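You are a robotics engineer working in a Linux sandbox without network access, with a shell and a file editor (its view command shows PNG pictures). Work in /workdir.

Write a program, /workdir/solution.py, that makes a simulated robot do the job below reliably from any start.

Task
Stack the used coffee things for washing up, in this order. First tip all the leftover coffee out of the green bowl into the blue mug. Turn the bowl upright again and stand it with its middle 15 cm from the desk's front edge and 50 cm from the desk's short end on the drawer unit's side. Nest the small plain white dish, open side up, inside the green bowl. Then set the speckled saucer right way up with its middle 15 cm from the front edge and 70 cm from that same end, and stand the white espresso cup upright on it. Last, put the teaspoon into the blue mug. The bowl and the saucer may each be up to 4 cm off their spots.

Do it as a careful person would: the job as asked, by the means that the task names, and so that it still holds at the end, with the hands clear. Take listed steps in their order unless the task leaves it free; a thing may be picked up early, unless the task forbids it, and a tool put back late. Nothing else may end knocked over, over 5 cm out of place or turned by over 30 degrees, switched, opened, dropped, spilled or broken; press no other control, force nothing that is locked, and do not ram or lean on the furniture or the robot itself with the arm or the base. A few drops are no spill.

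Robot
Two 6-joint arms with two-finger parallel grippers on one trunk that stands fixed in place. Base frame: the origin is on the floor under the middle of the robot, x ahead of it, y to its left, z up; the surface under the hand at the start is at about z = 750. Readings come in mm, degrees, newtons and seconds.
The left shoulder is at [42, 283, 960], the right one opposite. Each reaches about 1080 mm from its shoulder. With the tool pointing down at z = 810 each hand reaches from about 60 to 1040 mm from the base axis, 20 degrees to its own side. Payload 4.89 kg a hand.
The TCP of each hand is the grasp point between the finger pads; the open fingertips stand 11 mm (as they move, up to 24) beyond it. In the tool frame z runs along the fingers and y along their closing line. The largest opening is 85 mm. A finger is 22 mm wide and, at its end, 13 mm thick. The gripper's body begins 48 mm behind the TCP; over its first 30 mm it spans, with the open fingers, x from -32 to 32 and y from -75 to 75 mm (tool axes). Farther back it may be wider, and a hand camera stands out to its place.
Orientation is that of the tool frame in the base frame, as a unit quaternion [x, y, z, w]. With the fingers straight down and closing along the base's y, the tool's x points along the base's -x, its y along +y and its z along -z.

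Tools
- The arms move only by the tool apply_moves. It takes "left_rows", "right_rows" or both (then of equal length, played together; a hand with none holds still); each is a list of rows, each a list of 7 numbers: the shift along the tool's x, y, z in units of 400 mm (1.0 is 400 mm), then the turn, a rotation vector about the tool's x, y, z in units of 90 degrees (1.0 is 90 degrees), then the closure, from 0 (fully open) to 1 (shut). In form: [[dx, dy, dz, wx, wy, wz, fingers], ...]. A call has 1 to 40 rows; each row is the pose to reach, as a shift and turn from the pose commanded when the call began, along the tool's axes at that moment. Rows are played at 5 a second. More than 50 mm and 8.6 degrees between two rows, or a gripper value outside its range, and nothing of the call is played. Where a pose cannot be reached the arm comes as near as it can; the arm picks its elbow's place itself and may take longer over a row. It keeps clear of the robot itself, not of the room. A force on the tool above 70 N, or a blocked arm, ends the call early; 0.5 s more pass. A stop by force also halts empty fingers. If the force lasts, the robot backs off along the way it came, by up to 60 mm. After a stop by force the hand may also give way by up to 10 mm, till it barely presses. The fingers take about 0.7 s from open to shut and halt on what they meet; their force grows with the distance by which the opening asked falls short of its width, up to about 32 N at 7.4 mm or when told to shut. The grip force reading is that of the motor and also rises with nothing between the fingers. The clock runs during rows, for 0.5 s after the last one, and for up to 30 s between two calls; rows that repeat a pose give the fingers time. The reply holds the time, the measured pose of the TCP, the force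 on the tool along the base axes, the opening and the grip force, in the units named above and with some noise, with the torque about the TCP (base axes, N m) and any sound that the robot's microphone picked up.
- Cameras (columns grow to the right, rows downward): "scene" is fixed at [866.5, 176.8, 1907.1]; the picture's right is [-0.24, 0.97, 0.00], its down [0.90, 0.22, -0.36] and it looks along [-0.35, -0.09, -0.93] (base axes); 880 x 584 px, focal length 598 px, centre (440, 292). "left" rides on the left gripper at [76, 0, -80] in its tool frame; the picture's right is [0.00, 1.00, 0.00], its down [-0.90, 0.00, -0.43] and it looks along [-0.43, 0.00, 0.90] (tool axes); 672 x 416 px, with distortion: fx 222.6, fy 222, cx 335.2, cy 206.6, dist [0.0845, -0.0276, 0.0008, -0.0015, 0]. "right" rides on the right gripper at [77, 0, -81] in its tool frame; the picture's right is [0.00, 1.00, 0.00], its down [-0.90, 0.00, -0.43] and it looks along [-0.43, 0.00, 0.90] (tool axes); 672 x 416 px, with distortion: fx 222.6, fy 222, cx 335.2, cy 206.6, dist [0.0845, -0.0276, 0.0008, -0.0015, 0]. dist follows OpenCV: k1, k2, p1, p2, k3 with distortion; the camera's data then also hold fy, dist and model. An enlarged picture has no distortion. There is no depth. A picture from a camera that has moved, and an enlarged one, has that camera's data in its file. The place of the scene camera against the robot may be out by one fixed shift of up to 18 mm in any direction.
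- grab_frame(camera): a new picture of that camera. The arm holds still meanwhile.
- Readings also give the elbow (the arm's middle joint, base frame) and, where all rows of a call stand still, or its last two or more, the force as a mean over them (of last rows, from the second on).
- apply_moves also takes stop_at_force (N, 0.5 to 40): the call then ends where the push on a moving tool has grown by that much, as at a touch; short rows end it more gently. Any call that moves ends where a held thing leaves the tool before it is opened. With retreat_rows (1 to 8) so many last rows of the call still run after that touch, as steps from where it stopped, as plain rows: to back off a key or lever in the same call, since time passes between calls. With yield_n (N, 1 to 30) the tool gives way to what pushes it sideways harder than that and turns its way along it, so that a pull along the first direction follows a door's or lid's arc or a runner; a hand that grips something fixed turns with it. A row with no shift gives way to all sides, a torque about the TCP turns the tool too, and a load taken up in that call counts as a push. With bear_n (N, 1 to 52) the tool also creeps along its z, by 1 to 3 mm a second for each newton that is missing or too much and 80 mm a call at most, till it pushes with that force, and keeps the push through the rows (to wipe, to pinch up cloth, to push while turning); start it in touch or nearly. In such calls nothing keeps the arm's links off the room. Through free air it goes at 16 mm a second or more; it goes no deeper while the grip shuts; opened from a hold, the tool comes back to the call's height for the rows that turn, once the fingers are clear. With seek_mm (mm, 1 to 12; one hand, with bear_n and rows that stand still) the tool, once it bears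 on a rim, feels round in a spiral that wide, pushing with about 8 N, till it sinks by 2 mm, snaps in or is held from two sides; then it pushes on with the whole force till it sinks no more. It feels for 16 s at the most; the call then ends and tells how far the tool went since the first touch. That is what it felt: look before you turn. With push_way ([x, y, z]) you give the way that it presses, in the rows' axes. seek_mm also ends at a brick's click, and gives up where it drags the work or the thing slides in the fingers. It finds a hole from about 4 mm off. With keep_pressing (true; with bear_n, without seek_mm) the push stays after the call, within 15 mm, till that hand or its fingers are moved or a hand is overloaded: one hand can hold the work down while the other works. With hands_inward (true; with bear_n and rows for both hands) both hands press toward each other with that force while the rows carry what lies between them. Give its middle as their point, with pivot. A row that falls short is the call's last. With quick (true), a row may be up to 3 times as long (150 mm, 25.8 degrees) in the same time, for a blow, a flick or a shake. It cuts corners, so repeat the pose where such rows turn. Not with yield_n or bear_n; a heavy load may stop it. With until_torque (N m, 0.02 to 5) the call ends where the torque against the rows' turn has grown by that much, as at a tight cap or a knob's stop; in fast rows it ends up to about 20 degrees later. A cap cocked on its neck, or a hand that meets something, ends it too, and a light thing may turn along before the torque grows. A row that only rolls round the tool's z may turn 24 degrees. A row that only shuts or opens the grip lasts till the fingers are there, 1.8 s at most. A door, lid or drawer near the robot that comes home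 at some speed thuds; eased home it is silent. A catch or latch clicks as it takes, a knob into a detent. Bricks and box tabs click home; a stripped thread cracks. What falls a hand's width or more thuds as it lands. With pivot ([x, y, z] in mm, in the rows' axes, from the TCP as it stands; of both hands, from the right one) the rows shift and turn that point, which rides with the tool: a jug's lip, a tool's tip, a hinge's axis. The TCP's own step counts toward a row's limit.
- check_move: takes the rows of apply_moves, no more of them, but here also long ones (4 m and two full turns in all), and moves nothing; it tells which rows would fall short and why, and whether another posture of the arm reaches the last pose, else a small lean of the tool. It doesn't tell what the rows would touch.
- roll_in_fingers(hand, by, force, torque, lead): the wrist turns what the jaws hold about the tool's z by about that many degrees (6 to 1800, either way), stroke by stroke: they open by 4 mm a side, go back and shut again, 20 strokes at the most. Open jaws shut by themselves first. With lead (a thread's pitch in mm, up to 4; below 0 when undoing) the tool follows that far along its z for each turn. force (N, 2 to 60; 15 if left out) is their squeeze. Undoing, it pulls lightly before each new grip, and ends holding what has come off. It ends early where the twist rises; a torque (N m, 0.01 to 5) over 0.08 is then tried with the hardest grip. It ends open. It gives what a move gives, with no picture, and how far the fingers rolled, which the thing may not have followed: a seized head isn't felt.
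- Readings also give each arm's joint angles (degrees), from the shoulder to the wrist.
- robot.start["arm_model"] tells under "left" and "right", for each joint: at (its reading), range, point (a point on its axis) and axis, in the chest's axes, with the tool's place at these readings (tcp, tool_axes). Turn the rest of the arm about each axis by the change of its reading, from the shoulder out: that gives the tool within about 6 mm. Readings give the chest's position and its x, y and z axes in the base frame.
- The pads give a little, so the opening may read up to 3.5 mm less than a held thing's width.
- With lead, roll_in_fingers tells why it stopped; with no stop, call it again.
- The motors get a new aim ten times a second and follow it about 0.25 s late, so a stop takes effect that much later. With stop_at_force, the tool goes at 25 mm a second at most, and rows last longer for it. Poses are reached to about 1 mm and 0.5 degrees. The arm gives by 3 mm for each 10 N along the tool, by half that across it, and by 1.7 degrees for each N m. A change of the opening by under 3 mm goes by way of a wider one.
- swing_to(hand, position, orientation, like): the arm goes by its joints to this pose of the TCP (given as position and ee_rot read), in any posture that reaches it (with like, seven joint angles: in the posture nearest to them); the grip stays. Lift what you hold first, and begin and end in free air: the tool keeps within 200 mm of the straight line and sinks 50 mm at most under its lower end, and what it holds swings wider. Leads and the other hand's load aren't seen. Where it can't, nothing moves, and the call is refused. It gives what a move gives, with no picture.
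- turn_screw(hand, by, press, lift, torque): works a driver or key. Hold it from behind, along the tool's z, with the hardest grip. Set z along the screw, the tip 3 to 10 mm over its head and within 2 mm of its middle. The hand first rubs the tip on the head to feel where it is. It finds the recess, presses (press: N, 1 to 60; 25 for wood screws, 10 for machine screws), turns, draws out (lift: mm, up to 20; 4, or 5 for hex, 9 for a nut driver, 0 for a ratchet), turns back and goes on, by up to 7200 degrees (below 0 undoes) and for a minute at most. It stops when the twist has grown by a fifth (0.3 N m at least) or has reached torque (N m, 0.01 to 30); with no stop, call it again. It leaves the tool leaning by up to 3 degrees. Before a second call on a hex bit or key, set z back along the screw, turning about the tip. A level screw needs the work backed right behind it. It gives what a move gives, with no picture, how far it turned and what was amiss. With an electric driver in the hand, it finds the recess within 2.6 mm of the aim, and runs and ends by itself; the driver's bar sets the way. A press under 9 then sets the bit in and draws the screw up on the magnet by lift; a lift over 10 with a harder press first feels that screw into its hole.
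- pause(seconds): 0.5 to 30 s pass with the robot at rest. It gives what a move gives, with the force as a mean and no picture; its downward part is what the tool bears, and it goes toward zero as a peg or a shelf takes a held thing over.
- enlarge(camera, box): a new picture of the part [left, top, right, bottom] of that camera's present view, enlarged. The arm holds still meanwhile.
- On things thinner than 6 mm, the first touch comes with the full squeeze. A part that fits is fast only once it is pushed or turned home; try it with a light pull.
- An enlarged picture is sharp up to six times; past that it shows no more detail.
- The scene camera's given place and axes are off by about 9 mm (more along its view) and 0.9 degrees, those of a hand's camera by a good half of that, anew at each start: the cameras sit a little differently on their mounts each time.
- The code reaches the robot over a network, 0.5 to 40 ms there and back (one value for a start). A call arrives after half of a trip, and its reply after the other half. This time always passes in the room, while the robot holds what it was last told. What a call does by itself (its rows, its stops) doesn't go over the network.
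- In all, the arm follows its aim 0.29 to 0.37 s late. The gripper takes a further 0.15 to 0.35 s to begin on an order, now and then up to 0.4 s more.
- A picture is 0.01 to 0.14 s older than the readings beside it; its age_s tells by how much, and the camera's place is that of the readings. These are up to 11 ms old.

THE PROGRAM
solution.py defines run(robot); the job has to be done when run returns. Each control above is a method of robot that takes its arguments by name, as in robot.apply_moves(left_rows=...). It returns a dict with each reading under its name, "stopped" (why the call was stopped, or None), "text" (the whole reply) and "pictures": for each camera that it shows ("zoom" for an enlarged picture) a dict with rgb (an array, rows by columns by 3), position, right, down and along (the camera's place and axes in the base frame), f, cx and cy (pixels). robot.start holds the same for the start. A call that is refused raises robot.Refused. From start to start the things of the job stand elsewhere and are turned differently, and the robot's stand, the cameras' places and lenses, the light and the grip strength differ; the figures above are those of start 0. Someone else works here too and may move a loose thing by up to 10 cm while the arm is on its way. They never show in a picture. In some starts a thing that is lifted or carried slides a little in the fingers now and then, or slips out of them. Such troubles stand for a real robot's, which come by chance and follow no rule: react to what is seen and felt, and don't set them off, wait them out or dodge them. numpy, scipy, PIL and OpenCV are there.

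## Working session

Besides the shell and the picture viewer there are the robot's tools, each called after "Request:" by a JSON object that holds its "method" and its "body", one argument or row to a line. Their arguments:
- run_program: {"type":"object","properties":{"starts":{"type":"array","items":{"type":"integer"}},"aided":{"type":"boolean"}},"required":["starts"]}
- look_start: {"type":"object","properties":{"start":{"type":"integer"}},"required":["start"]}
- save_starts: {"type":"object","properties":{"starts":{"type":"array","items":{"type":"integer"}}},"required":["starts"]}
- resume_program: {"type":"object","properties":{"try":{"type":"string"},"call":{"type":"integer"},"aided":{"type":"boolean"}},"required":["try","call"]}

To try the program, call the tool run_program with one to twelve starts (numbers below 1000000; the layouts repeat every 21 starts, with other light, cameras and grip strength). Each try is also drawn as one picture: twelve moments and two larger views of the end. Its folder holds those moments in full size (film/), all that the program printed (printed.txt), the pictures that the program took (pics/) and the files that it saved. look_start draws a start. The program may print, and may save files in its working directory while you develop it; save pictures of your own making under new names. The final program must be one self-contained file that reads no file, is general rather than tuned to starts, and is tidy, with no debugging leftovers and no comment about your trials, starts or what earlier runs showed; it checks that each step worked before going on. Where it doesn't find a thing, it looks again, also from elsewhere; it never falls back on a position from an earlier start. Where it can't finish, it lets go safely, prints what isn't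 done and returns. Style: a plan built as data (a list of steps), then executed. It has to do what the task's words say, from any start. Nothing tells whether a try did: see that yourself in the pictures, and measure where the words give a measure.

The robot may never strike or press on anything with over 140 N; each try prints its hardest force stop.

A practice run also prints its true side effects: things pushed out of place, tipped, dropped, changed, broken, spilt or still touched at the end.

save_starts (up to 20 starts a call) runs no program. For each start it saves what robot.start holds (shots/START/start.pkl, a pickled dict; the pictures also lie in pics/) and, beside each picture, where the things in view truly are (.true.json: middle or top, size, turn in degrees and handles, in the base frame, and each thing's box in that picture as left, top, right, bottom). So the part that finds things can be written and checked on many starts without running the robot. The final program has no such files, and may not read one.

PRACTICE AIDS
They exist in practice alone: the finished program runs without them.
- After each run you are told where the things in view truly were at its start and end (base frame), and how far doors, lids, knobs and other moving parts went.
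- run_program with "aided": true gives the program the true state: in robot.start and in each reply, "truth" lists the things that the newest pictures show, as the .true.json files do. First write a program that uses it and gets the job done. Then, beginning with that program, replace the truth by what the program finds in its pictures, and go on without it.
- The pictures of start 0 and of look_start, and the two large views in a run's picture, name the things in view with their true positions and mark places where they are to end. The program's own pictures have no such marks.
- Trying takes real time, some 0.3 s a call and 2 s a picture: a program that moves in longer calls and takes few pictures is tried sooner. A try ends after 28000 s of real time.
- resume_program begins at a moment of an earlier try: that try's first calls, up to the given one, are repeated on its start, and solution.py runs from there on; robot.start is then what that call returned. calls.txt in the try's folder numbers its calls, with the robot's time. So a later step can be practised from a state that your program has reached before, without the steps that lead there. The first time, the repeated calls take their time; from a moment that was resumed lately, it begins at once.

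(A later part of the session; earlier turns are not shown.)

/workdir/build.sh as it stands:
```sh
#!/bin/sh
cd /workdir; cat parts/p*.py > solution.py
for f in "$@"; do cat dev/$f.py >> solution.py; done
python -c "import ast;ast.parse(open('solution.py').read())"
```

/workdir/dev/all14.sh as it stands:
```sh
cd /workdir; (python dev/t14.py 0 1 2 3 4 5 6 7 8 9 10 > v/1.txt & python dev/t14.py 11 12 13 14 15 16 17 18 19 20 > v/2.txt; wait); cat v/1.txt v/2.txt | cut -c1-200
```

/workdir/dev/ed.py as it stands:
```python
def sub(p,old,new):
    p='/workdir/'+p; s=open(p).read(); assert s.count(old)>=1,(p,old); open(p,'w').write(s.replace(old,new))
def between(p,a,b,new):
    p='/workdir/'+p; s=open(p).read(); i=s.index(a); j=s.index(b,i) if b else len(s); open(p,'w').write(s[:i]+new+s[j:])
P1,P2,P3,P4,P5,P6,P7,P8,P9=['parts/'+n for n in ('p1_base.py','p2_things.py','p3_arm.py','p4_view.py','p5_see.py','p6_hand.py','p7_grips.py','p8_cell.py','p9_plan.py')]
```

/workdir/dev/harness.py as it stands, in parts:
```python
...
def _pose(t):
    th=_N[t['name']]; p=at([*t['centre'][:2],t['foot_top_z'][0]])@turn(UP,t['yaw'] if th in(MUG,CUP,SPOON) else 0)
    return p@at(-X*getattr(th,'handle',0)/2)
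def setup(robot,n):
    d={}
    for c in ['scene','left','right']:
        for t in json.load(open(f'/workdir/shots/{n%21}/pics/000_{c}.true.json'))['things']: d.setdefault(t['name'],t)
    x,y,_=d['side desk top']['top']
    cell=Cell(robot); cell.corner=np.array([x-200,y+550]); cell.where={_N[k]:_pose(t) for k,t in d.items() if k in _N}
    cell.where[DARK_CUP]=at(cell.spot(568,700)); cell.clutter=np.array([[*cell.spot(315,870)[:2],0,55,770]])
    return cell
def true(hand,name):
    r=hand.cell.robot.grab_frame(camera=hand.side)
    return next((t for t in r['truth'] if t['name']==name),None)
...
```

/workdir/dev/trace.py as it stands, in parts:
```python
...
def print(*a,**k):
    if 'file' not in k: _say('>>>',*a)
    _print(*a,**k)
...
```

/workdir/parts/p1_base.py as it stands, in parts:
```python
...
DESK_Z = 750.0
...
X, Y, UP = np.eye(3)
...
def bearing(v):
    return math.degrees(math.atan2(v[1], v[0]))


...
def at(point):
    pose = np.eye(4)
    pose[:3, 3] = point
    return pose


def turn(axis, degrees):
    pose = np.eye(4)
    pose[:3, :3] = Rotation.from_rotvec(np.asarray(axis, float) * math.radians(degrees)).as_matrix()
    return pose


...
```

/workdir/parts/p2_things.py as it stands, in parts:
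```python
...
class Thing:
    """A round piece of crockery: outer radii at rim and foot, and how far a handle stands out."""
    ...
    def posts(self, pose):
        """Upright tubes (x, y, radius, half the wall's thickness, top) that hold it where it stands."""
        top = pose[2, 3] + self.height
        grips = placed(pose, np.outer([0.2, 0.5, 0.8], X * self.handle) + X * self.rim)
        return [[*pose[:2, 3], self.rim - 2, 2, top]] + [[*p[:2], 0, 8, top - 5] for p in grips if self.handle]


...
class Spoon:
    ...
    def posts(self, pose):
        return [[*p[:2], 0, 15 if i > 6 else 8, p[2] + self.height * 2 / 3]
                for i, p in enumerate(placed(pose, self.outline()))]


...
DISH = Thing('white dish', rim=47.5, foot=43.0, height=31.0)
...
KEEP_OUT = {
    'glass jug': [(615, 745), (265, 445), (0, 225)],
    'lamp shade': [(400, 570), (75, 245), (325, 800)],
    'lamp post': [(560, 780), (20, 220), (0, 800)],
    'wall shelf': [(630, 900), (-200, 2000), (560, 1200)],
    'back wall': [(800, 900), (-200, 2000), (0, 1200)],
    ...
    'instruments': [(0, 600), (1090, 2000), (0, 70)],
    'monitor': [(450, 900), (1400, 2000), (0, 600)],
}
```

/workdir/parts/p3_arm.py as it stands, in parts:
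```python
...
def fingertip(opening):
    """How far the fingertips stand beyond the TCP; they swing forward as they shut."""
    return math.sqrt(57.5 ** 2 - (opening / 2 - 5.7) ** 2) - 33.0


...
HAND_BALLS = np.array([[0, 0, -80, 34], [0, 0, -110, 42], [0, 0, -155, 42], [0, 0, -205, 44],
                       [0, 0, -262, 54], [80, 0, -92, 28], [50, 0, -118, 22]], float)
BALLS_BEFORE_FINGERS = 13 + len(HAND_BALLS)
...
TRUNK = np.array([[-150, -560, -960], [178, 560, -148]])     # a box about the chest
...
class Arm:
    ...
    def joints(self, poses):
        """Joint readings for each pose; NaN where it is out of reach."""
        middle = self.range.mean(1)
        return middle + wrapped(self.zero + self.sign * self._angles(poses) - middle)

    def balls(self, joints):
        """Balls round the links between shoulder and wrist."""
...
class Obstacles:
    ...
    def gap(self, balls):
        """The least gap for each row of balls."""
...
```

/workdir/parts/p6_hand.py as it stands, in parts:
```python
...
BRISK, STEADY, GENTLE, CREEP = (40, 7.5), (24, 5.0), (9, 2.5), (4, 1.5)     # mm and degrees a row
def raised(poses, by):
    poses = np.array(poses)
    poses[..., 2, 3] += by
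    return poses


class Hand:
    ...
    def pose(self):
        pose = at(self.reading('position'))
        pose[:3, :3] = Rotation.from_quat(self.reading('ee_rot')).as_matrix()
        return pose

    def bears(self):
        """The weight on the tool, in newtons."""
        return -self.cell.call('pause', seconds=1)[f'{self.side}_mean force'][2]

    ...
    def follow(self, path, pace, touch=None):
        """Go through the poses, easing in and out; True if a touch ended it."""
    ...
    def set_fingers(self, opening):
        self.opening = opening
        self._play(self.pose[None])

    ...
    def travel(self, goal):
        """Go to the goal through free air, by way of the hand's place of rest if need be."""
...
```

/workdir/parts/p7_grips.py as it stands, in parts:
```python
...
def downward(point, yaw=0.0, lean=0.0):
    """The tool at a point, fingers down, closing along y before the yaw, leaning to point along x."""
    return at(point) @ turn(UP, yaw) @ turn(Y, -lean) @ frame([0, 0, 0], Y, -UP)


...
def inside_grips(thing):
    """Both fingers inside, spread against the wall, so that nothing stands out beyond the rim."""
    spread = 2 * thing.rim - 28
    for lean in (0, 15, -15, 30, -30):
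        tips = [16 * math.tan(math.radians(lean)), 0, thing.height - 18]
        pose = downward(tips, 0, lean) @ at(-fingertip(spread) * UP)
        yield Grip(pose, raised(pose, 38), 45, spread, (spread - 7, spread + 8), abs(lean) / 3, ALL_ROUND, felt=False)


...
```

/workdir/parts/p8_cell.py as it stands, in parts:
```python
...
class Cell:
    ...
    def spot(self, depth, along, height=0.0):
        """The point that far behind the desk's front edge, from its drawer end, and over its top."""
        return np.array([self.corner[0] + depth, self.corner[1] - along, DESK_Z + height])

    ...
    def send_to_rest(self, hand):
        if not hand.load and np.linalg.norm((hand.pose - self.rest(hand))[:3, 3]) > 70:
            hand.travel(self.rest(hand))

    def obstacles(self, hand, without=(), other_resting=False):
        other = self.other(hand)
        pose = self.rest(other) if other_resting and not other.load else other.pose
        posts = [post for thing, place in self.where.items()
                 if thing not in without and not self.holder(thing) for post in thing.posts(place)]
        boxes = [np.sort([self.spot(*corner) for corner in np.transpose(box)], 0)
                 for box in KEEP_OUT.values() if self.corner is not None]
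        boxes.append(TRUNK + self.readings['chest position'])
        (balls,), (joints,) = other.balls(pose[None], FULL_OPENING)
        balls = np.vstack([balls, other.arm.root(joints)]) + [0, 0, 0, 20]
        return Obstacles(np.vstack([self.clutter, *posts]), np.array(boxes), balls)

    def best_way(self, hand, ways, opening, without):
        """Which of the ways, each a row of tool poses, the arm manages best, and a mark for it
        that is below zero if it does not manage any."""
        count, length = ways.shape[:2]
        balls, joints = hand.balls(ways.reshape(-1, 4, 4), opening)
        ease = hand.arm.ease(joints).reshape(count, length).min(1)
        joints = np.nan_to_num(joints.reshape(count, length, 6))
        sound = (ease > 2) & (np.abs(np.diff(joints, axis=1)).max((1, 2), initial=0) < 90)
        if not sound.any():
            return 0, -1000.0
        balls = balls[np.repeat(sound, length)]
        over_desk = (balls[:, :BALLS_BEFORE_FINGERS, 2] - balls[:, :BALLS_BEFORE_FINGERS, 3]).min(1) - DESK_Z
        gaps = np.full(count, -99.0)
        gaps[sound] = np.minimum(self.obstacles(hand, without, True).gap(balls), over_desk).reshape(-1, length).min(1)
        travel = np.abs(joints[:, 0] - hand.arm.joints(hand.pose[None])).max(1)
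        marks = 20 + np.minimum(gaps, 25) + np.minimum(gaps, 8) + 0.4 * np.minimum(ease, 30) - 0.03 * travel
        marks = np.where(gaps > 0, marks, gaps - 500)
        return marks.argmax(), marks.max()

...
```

View /workdir/v/a.png

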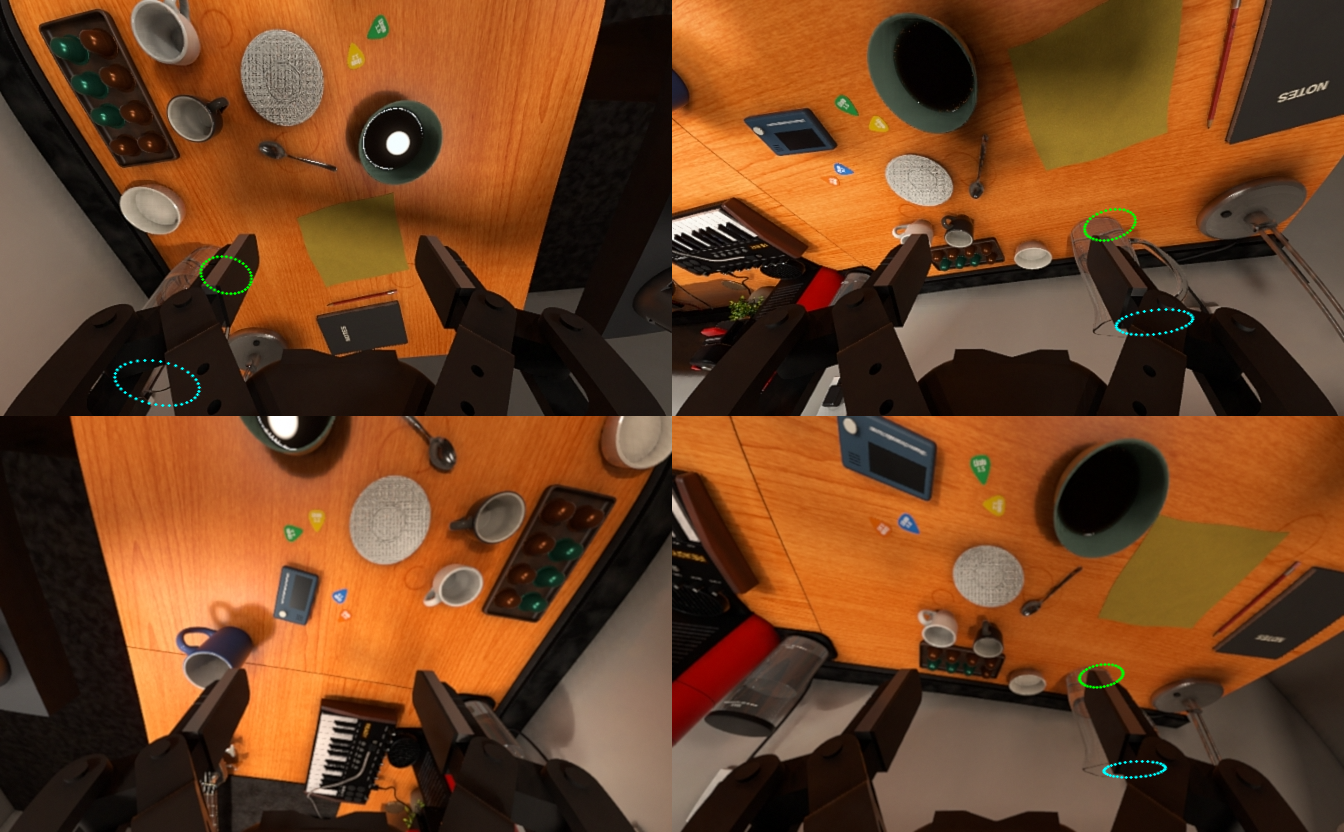

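View /workdir/runs/032_start18/film/06_123s.png

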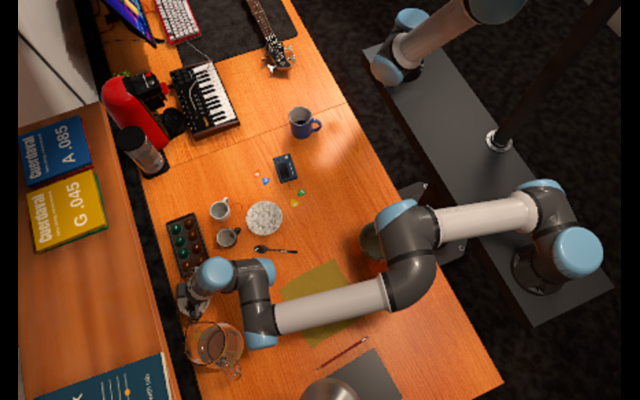

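```bash
cd /workdir; cat > /tmp/e.py <<'EOF'
exec(open('/workdir/dev/ed.py').read())
sub(P2,"""    'glass jug': [(615, 745), (265, 445), (0, 225)],
""","""    'glass jug': [(628, 760), (345, 480), (0, 212)],
    "glass jug's handle": [(625, 700), (280, 345), (0, 200)],
""")
sub(P7,'''    for lean in (0, 15, -15, 30, -30):
        tips''','''    for lean in (0, 15, -15, 30, -30, 42, -42):
        tips''')
EOF
python /tmp/e.py; python dev/t22.py dish 5 6 18 17 3
cat > dev/x1.py <<'EOF'
def run(robot):
    n=17
    cell=setup(robot,n); h=cell.left; cell.send_to_rest(cell.right); rng=np.random.default_rng(n+6)
    def G(spread,lean,dx,z): return downward([dx,0,z],0,-lean)@at(-fingertip(spread)*UP)
    az=190
    h.opening=45; h.travel(raised(cell.where[DISH]@turn(UP,az)@G(65,42,-14,14)@at(-45*UP),70)); home=cell.where[DISH][:3,3]-[20,0,0]
    for k in range(24):
        spread=(63,67)[k%2]; lean=42; dx=(-14.4,-10)[k//2%2]; z=(13,15)[k//4%2]; off=(round(rng.uniform(-3.4,3.4)),round(rng.uniform(-2,2))); yaw=round(az+rng.uniform(-5,10))
        base=_pose(true(h,'sugar dish'))@turn(UP,yaw); pose=base@at([off[0],off[1],0])@G(spread,lean,dx,z)
        h.follow(raised(pose,38),STEADY); t=h.follow(pose,GENTLE,touch=3); dz=round(h.pose[2,3]-pose[2,3],1); h.set_fingers(spread)
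        up=raised(pose,20); h.follow(up,GENTLE); a=rel(h,'sugar dish'); w=h.bears()
        if w<0.4:
            print(spread,dx,z,*off,dz,a,w,'NOT LIFTED',file=open('log.txt','a')); h.set_fingers(45); h.follow(raised(up,30),STEADY); continue
        far=at([-70,10,0])@up; back=at([*(home-base[:3,3])[:2],0])@up
        h.follow([far,back],BRISK); c=rel(h,'sugar dish')
        lost=np.linalg.norm(np.subtract(a[0],c[0]))>6
        print(spread,dx,z,*off,dz,w,c, 'LOST' if lost else '',file=open('log.txt','a'))
        if not lost: h.follow(raised(back,-19),GENTLE,touch=3)
        h.set_fingers(45); h.follow(raised(back,30),STEADY)
EOF
./build.sh harness x1
```

```text
6
  93 r 6 45.0 | take gap 20 ball 8 at [ 865. -194.  884.] links 20 desk 51 ease 4 | use 135 gap 28 ball 17 at [ 328.  222. 1050.] links 81 desk 56 ease 36
  93 l 6 15.0 | take gap 16 ball 31 at [960.  84. 866.] links 23 desk 51 ease 10 | use 30 gap 90 ball 8 at [ 555.  315. 1071.] links 90 desk 56 ease 51
  83 l 5 195.0 | take gap 16 ball 25 at [960.  84. 866.] links 23 desk 12 ease 10 | use 30 gap 68 ball 11 at [222. 100. 926.] links 68 desk 17 ease 35
  83 r 5 210.0 | take gap 15 ball 8 at [ 855. -157.  882.] links 15 desk 12 ease 3 | use 105 gap 90 ball 8 at [ 473. -205.  915.] links 90 desk 17 ease 37
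  -452 l 4 345.0 | take gap -6 ball 8 at [875. 218. 933.] links -6 desk 63 ease 4 | use 15 gap 120 ball 8 at [ 540.  271. 1092.] links 120 desk 68 ease 56
18
  79 l 6 90.0 | take gap 6 ball 8 at [862. 186. 926.] links 6 desk 51 ease 5 | use 30 gap 101 ball 8 at [ 544.  362. 1073.] links 101 desk 56 ease 53
  72 l 5 270.0 | take gap 6 ball 8 at [862. 186. 926.] links 6 desk 12 ease 5 | use 45 gap 93 ball 11 at [239. 113. 946.] links 93 desk 17 ease 35
  -460 l 3 240.0 | take gap -12 ball 8 at [881. 257. 932.] links -12 desk 39 ease 6 | use 30 gap 106 ball 11 at [243. 152. 959.] links 106 desk 44 ease 29
  -465 l 4 45.0 | take gap -19 ball 8 at [887. 285. 935.] links -19 desk 63 ease 5 | use 270 gap 169 ball 25 at [508. 116. 844.] links 220 desk 68 ease 49
17
  98 l 6 210.0 | take gap 19 ball 22 at [994. -20. 792.] links 60 desk 51 ease 15 | use 45 gap 124 ball 8 at [ 566.  347. 1062.] links 124 desk 56 ease 45
  91 r 6 240.0 | take gap 15 ball 23 at [1014.  -13.  800.] links 32 desk 51 ease 8 | use 0 gap 157 ball 15 at [601. 100. 896.] links 185 desk 56 ease 45
  85 l 5 30.0 | take gap 19 ball 28 at [994. -20. 792.] links 60 desk 12 ease 15 | use 270 gap 189 ball 11 at [375. 267. 954.] links 189 desk 17 ease 34
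  83 r 5 45.0 | take gap 10 ball 18 at [889.  -9. 791.] links 31 desk 12 ease 9 | use 90 gap 24 ball 8 at [ 484. -208.  896.] links 24 desk 17 ease 40
  79 l 3 15.0 | take gap 2 ball 25 at [971.  99. 877.] links 59 desk 39 ease 10 | use 285 gap 174 ball 11 at [349. 236. 964.] links 174 desk 44 ease 32
3
  115 l 3 180.0 | take gap 25 ball 18 at [842.  88. 818.] links 102 desk 39 ease 36 | use 285 gap 177 ball 11 at [346. 272. 971.] links 177 desk 44 ease 29
  115 l 1 180.0 | take gap 27 ball 25 at [934. 153. 885.] links 62 desk 69 ease 16 | use 285 gap 209 ball 20 at [526. 154. 771.] links 211 desk 74 ease 35
  112 l 4 15.0 | take gap 38 ball 18 at [979. 104. 936.] links 99 desk 63 ease 26 | use 30 gap 143 ball 8 at [ 556.  345. 1089.] links 143 desk 68 ease 56
  111 l 2 0.0 | take gap 27 ball 31 at [934. 153. 885.] links 62 desk 73 ease 11 | use 15 gap 183 ball 31 at [533.  99. 852.] links 191 desk 78 ease 51
  109 l 6 30.0 | take gap 27 ball 29 at [913. 127. 800.] links 82 desk 51 ease 26 | use 45 gap 132 ball 17 at [ 622.  272. 1050.] links 134 desk 56 ease 48
```

Request:
{"method": "run_program", "body": {
  "starts": [17],
  "aided": true
}}

```text
start 17: the program ran to its end; ended at 392 s after 291 calls; force stops 0; side effects: none; picture: runs/034_start17/film.png
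truly, at the start (base frame, mm): slop bowl middle [670.0, 5.0, 779.0], turned -90.0 degrees; mug middle [405.0, -294.0, 797.0], turned 29.0 degrees; side desk top top [550.0, 50.0, 750.0], turned -90.0 degrees; sugar dish middle [998.0, 37.0, 765.0], turned -22.0 degrees; saucer middle [795.0, -125.0, 758.0], turned -90.0 degrees; espresso cup middle [944.0, -214.0, 778.0], turned -78.0 degrees; teaspoon middle [800.0, -10.0, 757.0], turned -28.0 degrees
truly, at the end (base frame, mm): slop bowl middle [670.0, 5.0, 779.0], turned -90.0 degrees; mug middle [405.0, -294.0, 797.0], turned 29.0 degrees; side desk top top [550.0, 50.0, 750.0], turned -90.0 degrees; sugar dish middle [980.0, 35.0, 765.0], turned -28.0 degrees; saucer middle [795.0, -125.0, 758.0], turned -90.0 degrees; espresso cup middle [944.0, -214.0, 778.0], turned -78.0 degrees; teaspoon middle [800.0, -10.0, 757.0], turned -28.0 degrees; dark roast coffee capsule middle [1028.0, -72.0, 767.0], turned -90.0 degrees; espresso cup middle [915.0, -100.0, 778.0], turned -160.0 degrees; dark roast coffee capsule middle [1072.0, -73.0, 767.0], turned -90.0 degrees; dark roast coffee capsule middle [1028.0, -117.0, 767.0], turned -90.0 degrees; water jug middle [1030.0, 220.0, 855.0], turned 110.0 degrees; decaf coffee capsule middle [1072.0, -119.0, 767.0], turned -90.0 degrees; capsule tray middle [1050.0, -140.0, 757.0], turned -90.0 degrees; dark roast coffee capsule middle [1028.0, -164.0, 767.0], turned -90.0 degrees; decaf coffee capsule middle [1072.0, -161.0, 767.0], turned -90.0 degrees
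truly, parts that move: a tuning key turns from 0 (shut) to 540 (open) degrees: -0 at the start, -0 to -0 on the way, -0 at the end; e tuning key turns from 0 (shut) to 540 (open) degrees: -0 at the start, -0 to -0 on the way, -0 at the end; d tuning key turns from 0 (shut) to 540 (open) degrees: 0 at the start, 0 to 0 on the way, 0 at the end
```

```bash
cd /workdir; cat $(ls -dt runs/* | head -1)/log.txt
```

```text
63 -14.4 13 1 1 0.7 1.29 ([-9.5, -0.3, 7.2], 5, 63.0) 
67 -14.4 13 -3 1 1.4 0.91 ([-8.7, 0.0, 9.3], 1, 64.2) 
63 -10 13 -2 -1 1.5 1.18 ([-7.7, 0.1, 10.1], 1, 60.5) 
67 -10 13 0 0 2.7 1.4 ([-7.8, -0.3, 9.8], 0, 63.8) 
63 -14.4 15 -3 0 -0.3 1.12 ([-8.7, 0.3, 8.0], 1, 61.6) 
67 -14.4 15 -1 0 0.0 1.34 ([-7.7, -0.3, 10.2], 1, 64.0) 
63 -10 15 1 1 0.2 1.3 ([-8.4, -1.3, 10.9], 2, 61.3) 
67 -10 15 1 0 1.1 1.04 ([-7.6, 0.3, 10.9], 1, 63.7) 
63 -14.4 13 3 -2 1.9 1.0 ([-7.7, 0.8, 10.3], 0, 60.9) 
67 -14.4 13 -2 0 1.6 1.17 ([-8.3, 0.3, 9.6], 1, 62.9) 
63 -10 13 2 2 2.4 1.02 ([-6.7, 0.1, 11.7], 1, 59.5) 
67 -10 13 2 0 3.3 1.08 ([-8.0, -0.1, 10.9], 1, 64.3) 
63 -14.4 15 -2 0 -0.4 1.22 ([-8.1, -0.0, 10.2], 1, 60.1) 
67 -14.4 15 0 1 -0.4 0.98 ([-10.8, 0.8, 5.7], 2, 65.6) 
63 -10 15 3 0 0.6 1.21 ([-6.6, -0.1, 12.1], 0, 59.6) 
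67 -10 15 2 1 1.2 1.16 ([-7.0, -0.8, 10.6], 1, 64.1) 
63 -14.4 13 -3 0 0.8 0.91 ([-9.7, 0.3, 7.4], 2, 61.9) 
67 -14.4 13 -1 2 1.4 1.1 ([-9.2, -0.2, 6.8], 2, 64.7) 
63 -10 13 2 -1 2.6 1.04 ([-6.9, -0.1, 11.5], 1, 59.7) 
67 -10 13 -1 -1 2.5 1.19 ([-8.3, 0.3, 8.2], 1, 63.5) 
63 -14.4 15 3 0 -0.5 1.19 ([-7.5, 0.1, 9.5], 0, 60.2) 
67 -14.4 15 2 0 0.5 1.09 ([-9.2, -0.2, 8.2], 1, 63.5) 
63 -10 15 -3 1 0.1 1.2 ([-7.6, 0.6, 9.6], 1, 60.5) 
67 -10 15 -2 2 0.4 1.16 ([-8.1, -0.4, 8.3], 1, 63.4) 
```

```bash
cd /workdir; cat > /tmp/e.py <<'EOF'
exec(open('/workdir/dev/ed.py').read())
sub(P2,"""    'glass jug': [(628, 760), (345, 480), (0, 212)],
    "glass jug's handle": [(625, 700), (280, 345), (0, 200)],
""","")
sub(P2,"""    'monitor': [(450, 900), (1400, 2000), (0, 600)],
}
""","""    'monitor': [(450, 900), (1400, 2000), (0, 600)],
}
# The glass jug hardly shows in pictures, so its corner is kept clear too: depth, distance, bearing.
JUG, JUG_CORNER = Thing('glass jug', rim=62.0, foot=60.0, height=210.0, handle=52.0), (688, 402, 110)
""")
sub(P7,"thing.height - 18]","thing.height - 18 + abs(lean) / 25]")
sub(P7,"(spread - 7, spread + 8)","(spread - 9, spread + 8)")
sub(P8,"""        boxes = [np.sort([self.spot(*corner) for corner in np.transpose(box)], 0)
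                 for box in KEEP_OUT.values() if self.corner is not None]
        boxes.append(TRUNK + self.readings['chest position'])
""","""        boxes = [TRUNK + self.readings['chest position']]
        if self.corner is not None:
            posts += JUG.posts(at(self.spot(*JUG_CORNER[:2])) @ turn(UP, JUG_CORNER[2]))
            boxes += [np.sort([self.spot(*corner) for corner in np.transpose(box)], 0) for box in KEEP_OUT.values()]
""")
between(P8,"        balls = balls[np.repeat(sound, length)]","        marks = np.where(gaps > 0","""        balls, obstacles = balls[np.repeat(sound, length)], self.obstacles(hand, without, True)
        gaps, link_gaps = np.full((2, count), -99.0)
        link_gaps[sound] = obstacles.gap(balls[:, :LINK_BALLS], BALLS_BEFORE_FINGERS).reshape(-1, length).min(1)
        gaps[sound] = obstacles.gap(balls[:, LINK_BALLS:], len(HAND_BALLS)).reshape(-1, length).min(1)
        gaps = np.minimum(gaps, link_gaps)
        travel = np.abs(joints[:, 0] - hand.arm.joints(hand.pose[None])).max(1)
        marks = (10 + np.minimum(gaps, 25) + np.minimum(gaps, 8) + 0.2 * np.minimum(link_gaps, 60)
                 + 0.4 * np.minimum(ease, 30) - 0.03 * travel)
""")
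EOF
grep -n "BALLS_BEFORE_FINGERS\|\.gap(" parts/*.py
```

```text
parts/p3_arm.py:19:BALLS_BEFORE_FINGERS = 13 + len(HAND_BALLS)
parts/p6_hand.py:107:        gaps = np.minimum(obstacles.gap(balls), (balls[..., 2] - balls[..., 3]).min(1) - DESK_Z)
parts/p8_cell.py:69:        over_desk = (balls[:, :BALLS_BEFORE_FINGERS, 2] - balls[:, :BALLS_BEFORE_FINGERS, 3]).min(1) - DESK_Z
parts/p8_cell.py:71:        gaps[sound] = np.minimum(self.obstacles(hand, without, True).gap(balls), over_desk).reshape(-1, length).min(1)
parts/p8_cell.py:267:        clear = self.obstacles(hand).gap(balls) > 1.5
```

```bash
cd /workdir; python - <<'EOF'
s=open('/tmp/e.py').read()
s=s[:s.index('between(P8,"        balls = balls[np.repeat')]+'''between(P8,"        balls = balls[np.repeat(sound, length)]","        marks = np.where(gaps > 0","""        balls, obstacles = balls[np.repeat(sound, length)], self.obstacles(hand, without, True)
        over_desk = balls[..., 2] - balls[..., 3] - DESK_Z
        links = np.minimum(obstacles.gap(balls[:, :LINK_BALLS]), over_desk[:, :LINK_BALLS].min(1))
        tool = np.minimum(obstacles.gap(balls[:, LINK_BALLS:]), over_desk[:, LINK_BALLS:][:, :len(HAND_BALLS)].min(1))
        gaps, link_gaps = np.full((2, count), -99.0)
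        gaps[sound], link_gaps[sound] = np.reshape([np.minimum(links, tool), links], (2, -1, length)).min(2)
        travel = np.abs(joints[:, 0] - hand.arm.joints(hand.pose[None])).max(1)
        marks = (20 + np.minimum(gaps, 25) + np.minimum(gaps, 8) + 0.2 * np.minimum(link_gaps, 60)
                 + 0.4 * np.minimum(ease, 30) - 0.03 * travel)
""")
sub(P3,"BALLS_BEFORE_FINGERS = 13 + len(HAND_BALLS)","LINK_BALLS = 13     # so many balls stand for an arm's links, which feel no touch")
'''
exec(s)
EOF
sed -i 's/BALLS_BEFORE_FINGERS/20/g' dev/t22.py; ./build.sh; (python dev/t22.py dish 3 6 18 17 > v/1.txt & python dev/t22.py spoon 2 7 9 8 > v/2.txt; wait); cat v/1.txt v/2.txt
```

```text
6
  115 l 6 15.0 | take gap 20 ball 23 at [993. -22. 801.] links 27 desk 53 ease 10 | use 30 gap 90 ball 8 at [ 555.  315. 1072.] links 90 desk 58 ease 51
  111 r 6 45.0 | take gap 21 ball 8 at [ 865. -194.  885.] links 21 desk 53 ease 4 | use 135 gap 28 ball 17 at [ 328.  222. 1051.] links 81 desk 58 ease 36
  106 l 5 180.0 | take gap 17 ball 28 at [986. -23. 794.] links 23 desk 14 ease 18 | use 30 gap 69 ball 11 at [222. 100. 928.] links 69 desk 19 ease 35
18
  109 l 6 90.0 | take gap 18 ball 8 at [862. 186. 927.] links 18 desk 53 ease 5 | use 30 gap 101 ball 8 at [ 544.  362. 1075.] links 101 desk 58 ease 53
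  103 l 5 255.0 | take gap 13 ball 8 at [854. 226. 920.] links 13 desk 14 ease 17 | use 45 gap 95 ball 11 at [239. 113. 948.] links 95 desk 19 ease 35
  -449 l 4 45.0 | take gap -14 ball 8 at [887. 285. 936.] links -14 desk 64 ease 5 | use 270 gap 169 ball 25 at [508. 116. 845.] links 221 desk 69 ease 49
17
  131 l 3 15.0 | take gap 31 ball 28 at [981. -17. 798.] links 57 desk 40 ease 10 | use 285 gap 175 ball 11 at [349. 236. 965.] links 175 desk 45 ease 32
  126 l 4 195.0 | take gap 31 ball 22 at [981. -17. 798.] links 57 desk 64 ease 2 | use 30 gap 131 ball 8 at [ 567.  299. 1088.] links 131 desk 69 ease 58
  122 l 6 210.0 | take gap 19 ball 22 at [994. -20. 794.] links 62 desk 53 ease 15 | use 45 gap 124 ball 8 at [ 566.  347. 1064.] links 124 desk 58 ease 45
7
  130 l 13 0.0 | take gap 19 ball 29 at [847.  59. 806.] links 62 desk 72 ease 25 | use 30 gap 22 ball 20 at [ 423. -190.  873.] links 161 desk 61 ease 24
  125 l 19 0.0 | take gap 31 ball 28 at [835.  58. 805.] links 106 desk 68 ease 52 | use 45 gap 21 ball 27 at [ 418. -150.  875.] links 122 desk 28 ease 7
9
  137 l 13 0.0 | take gap 46 ball 31 at [848.  34. 846.] links 134 desk 72 ease 36 | use 30 gap 22 ball 26 at [ 467. -196.  873.] links 151 desk 61 ease 24
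  133 l 12 0.0 | take gap 46 ball 25 at [848.  34. 846.] links 134 desk 72 ease 21 | use 30 gap 22 ball 20 at [ 467. -196.  873.] links 151 desk 125 ease 24
8
  129 l 18 0.0 | take gap 32 ball 18 at [938. 186. 900.] links 60 desk 71 ease 32 | use 30 gap 21 ball 27 at [ 413. -257.  875.] links 90 desk 95 ease 13
  126 l 15 0.0 | take gap 47 ball 8 at [826. 313. 995.] links 47 desk 73 ease 34 | use 30 gap 22 ball 20 at [ 394. -266.  873.] links 147 desk 62 ease 25
```

```bash
cd /workdir; sh dev/all14.sh; ./build.sh trace
```

```text
0 196s 86calls cpu 13 bowl:r0/165 dish:l2/0 saucer:l1/195 cup:r4/-15 teaspoon:r0/0
1 140s 59calls cpu 136 bowl:r3/60 dish:l1/150 saucer:l0/285 stand the saucer 15 cm from the front edge and 70 cm from the end: the left hand finds no clear way stand the saucer 15 cm from the front ed
2 197s 86calls cpu 11 bowl:r3/120 dish:l3/135 saucer:l0/285 cup:r3/225 teaspoon:r18/0
3 198s 87calls cpu 12 bowl:r3/45 dish:l1/150 saucer:l0/285 cup:r3/180 teaspoon:l0/0
4 197s 87calls cpu 11 bowl:r0/345 dish:l2/345 saucer:l0/285 cup:r3/180 teaspoon:r24/0
5 199s 87calls cpu 11 bowl:r0/75 dish:l1/150 saucer:l0/285 cup:r3/180 teaspoon:r19/0
6 205s 88calls cpu 13 bowl:r3/330 dish:l6/15 saucer:l0/285 cup:r3/180 teaspoon:r1/0
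7 208s 88calls cpu 5 bowl:r0/75 dish:l2/0 saucer:l1/195 cup:r3/15 teaspoon:l13/0
8 204s 87calls cpu 5 bowl:r3/330 dish:l2/0 saucer:l1/195 cup:r3/180 teaspoon:l18/0
9 200s 87calls cpu 5 bowl:r0/345 dish:l2/345 saucer:l0/285 cup:r3/135 teaspoon:l13/0
10 197s 86calls cpu 5 bowl:r0/345 dish:l2/345 saucer:l1/195 cup:r3/180 teaspoon:r1/0
11 199s 86calls cpu 10 bowl:r3/330 dish:l3/135 saucer:l0/285 cup:r3/180 teaspoon:r0/0
12 201s 87calls cpu 11 bowl:r3/60 dish:l2/345 saucer:l0/285 cup:r3/180 teaspoon:l0/0
13 187s 84calls cpu 11 bowl:r0/270 dish:r3/135 saucer:r1/195 cup:r4/0 teaspoon:r18/0
14 204s 88calls cpu 13 bowl:r3/330 dish:l2/345 saucer:l0/285 cup:r3/180 teaspoon:l19/0
15 201s 87calls cpu 13 bowl:r3/330 dish:l2/0 saucer:l1/195 cup:r3/180 teaspoon:l0/0
16 189s 84calls cpu 11 bowl:r3/30 dish:r3/135 saucer:r1/195 cup:r4/0 teaspoon:r19/0
17 140s 58calls cpu 133 bowl:r3/315 dish:l3/15 saucer:l0/285 stand the saucer 15 cm from the front edge and 70 cm from the end: the left hand finds no clear way stand the saucer 15 cm from the front e
18 196s 87calls cpu 5 bowl:r3/45 dish:l6/90 saucer:l0/285 cup:r3/180 teaspoon:r1/0
19 202s 87calls cpu 5 bowl:r0/30 dish:l3/135 saucer:l0/285 cup:r3/180 teaspoon:r18/0
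20 192s 86calls cpu 5 bowl:r0/345 dish:l2/345 saucer:l0/285 cup:r3/180 teaspoon:r1/0
```

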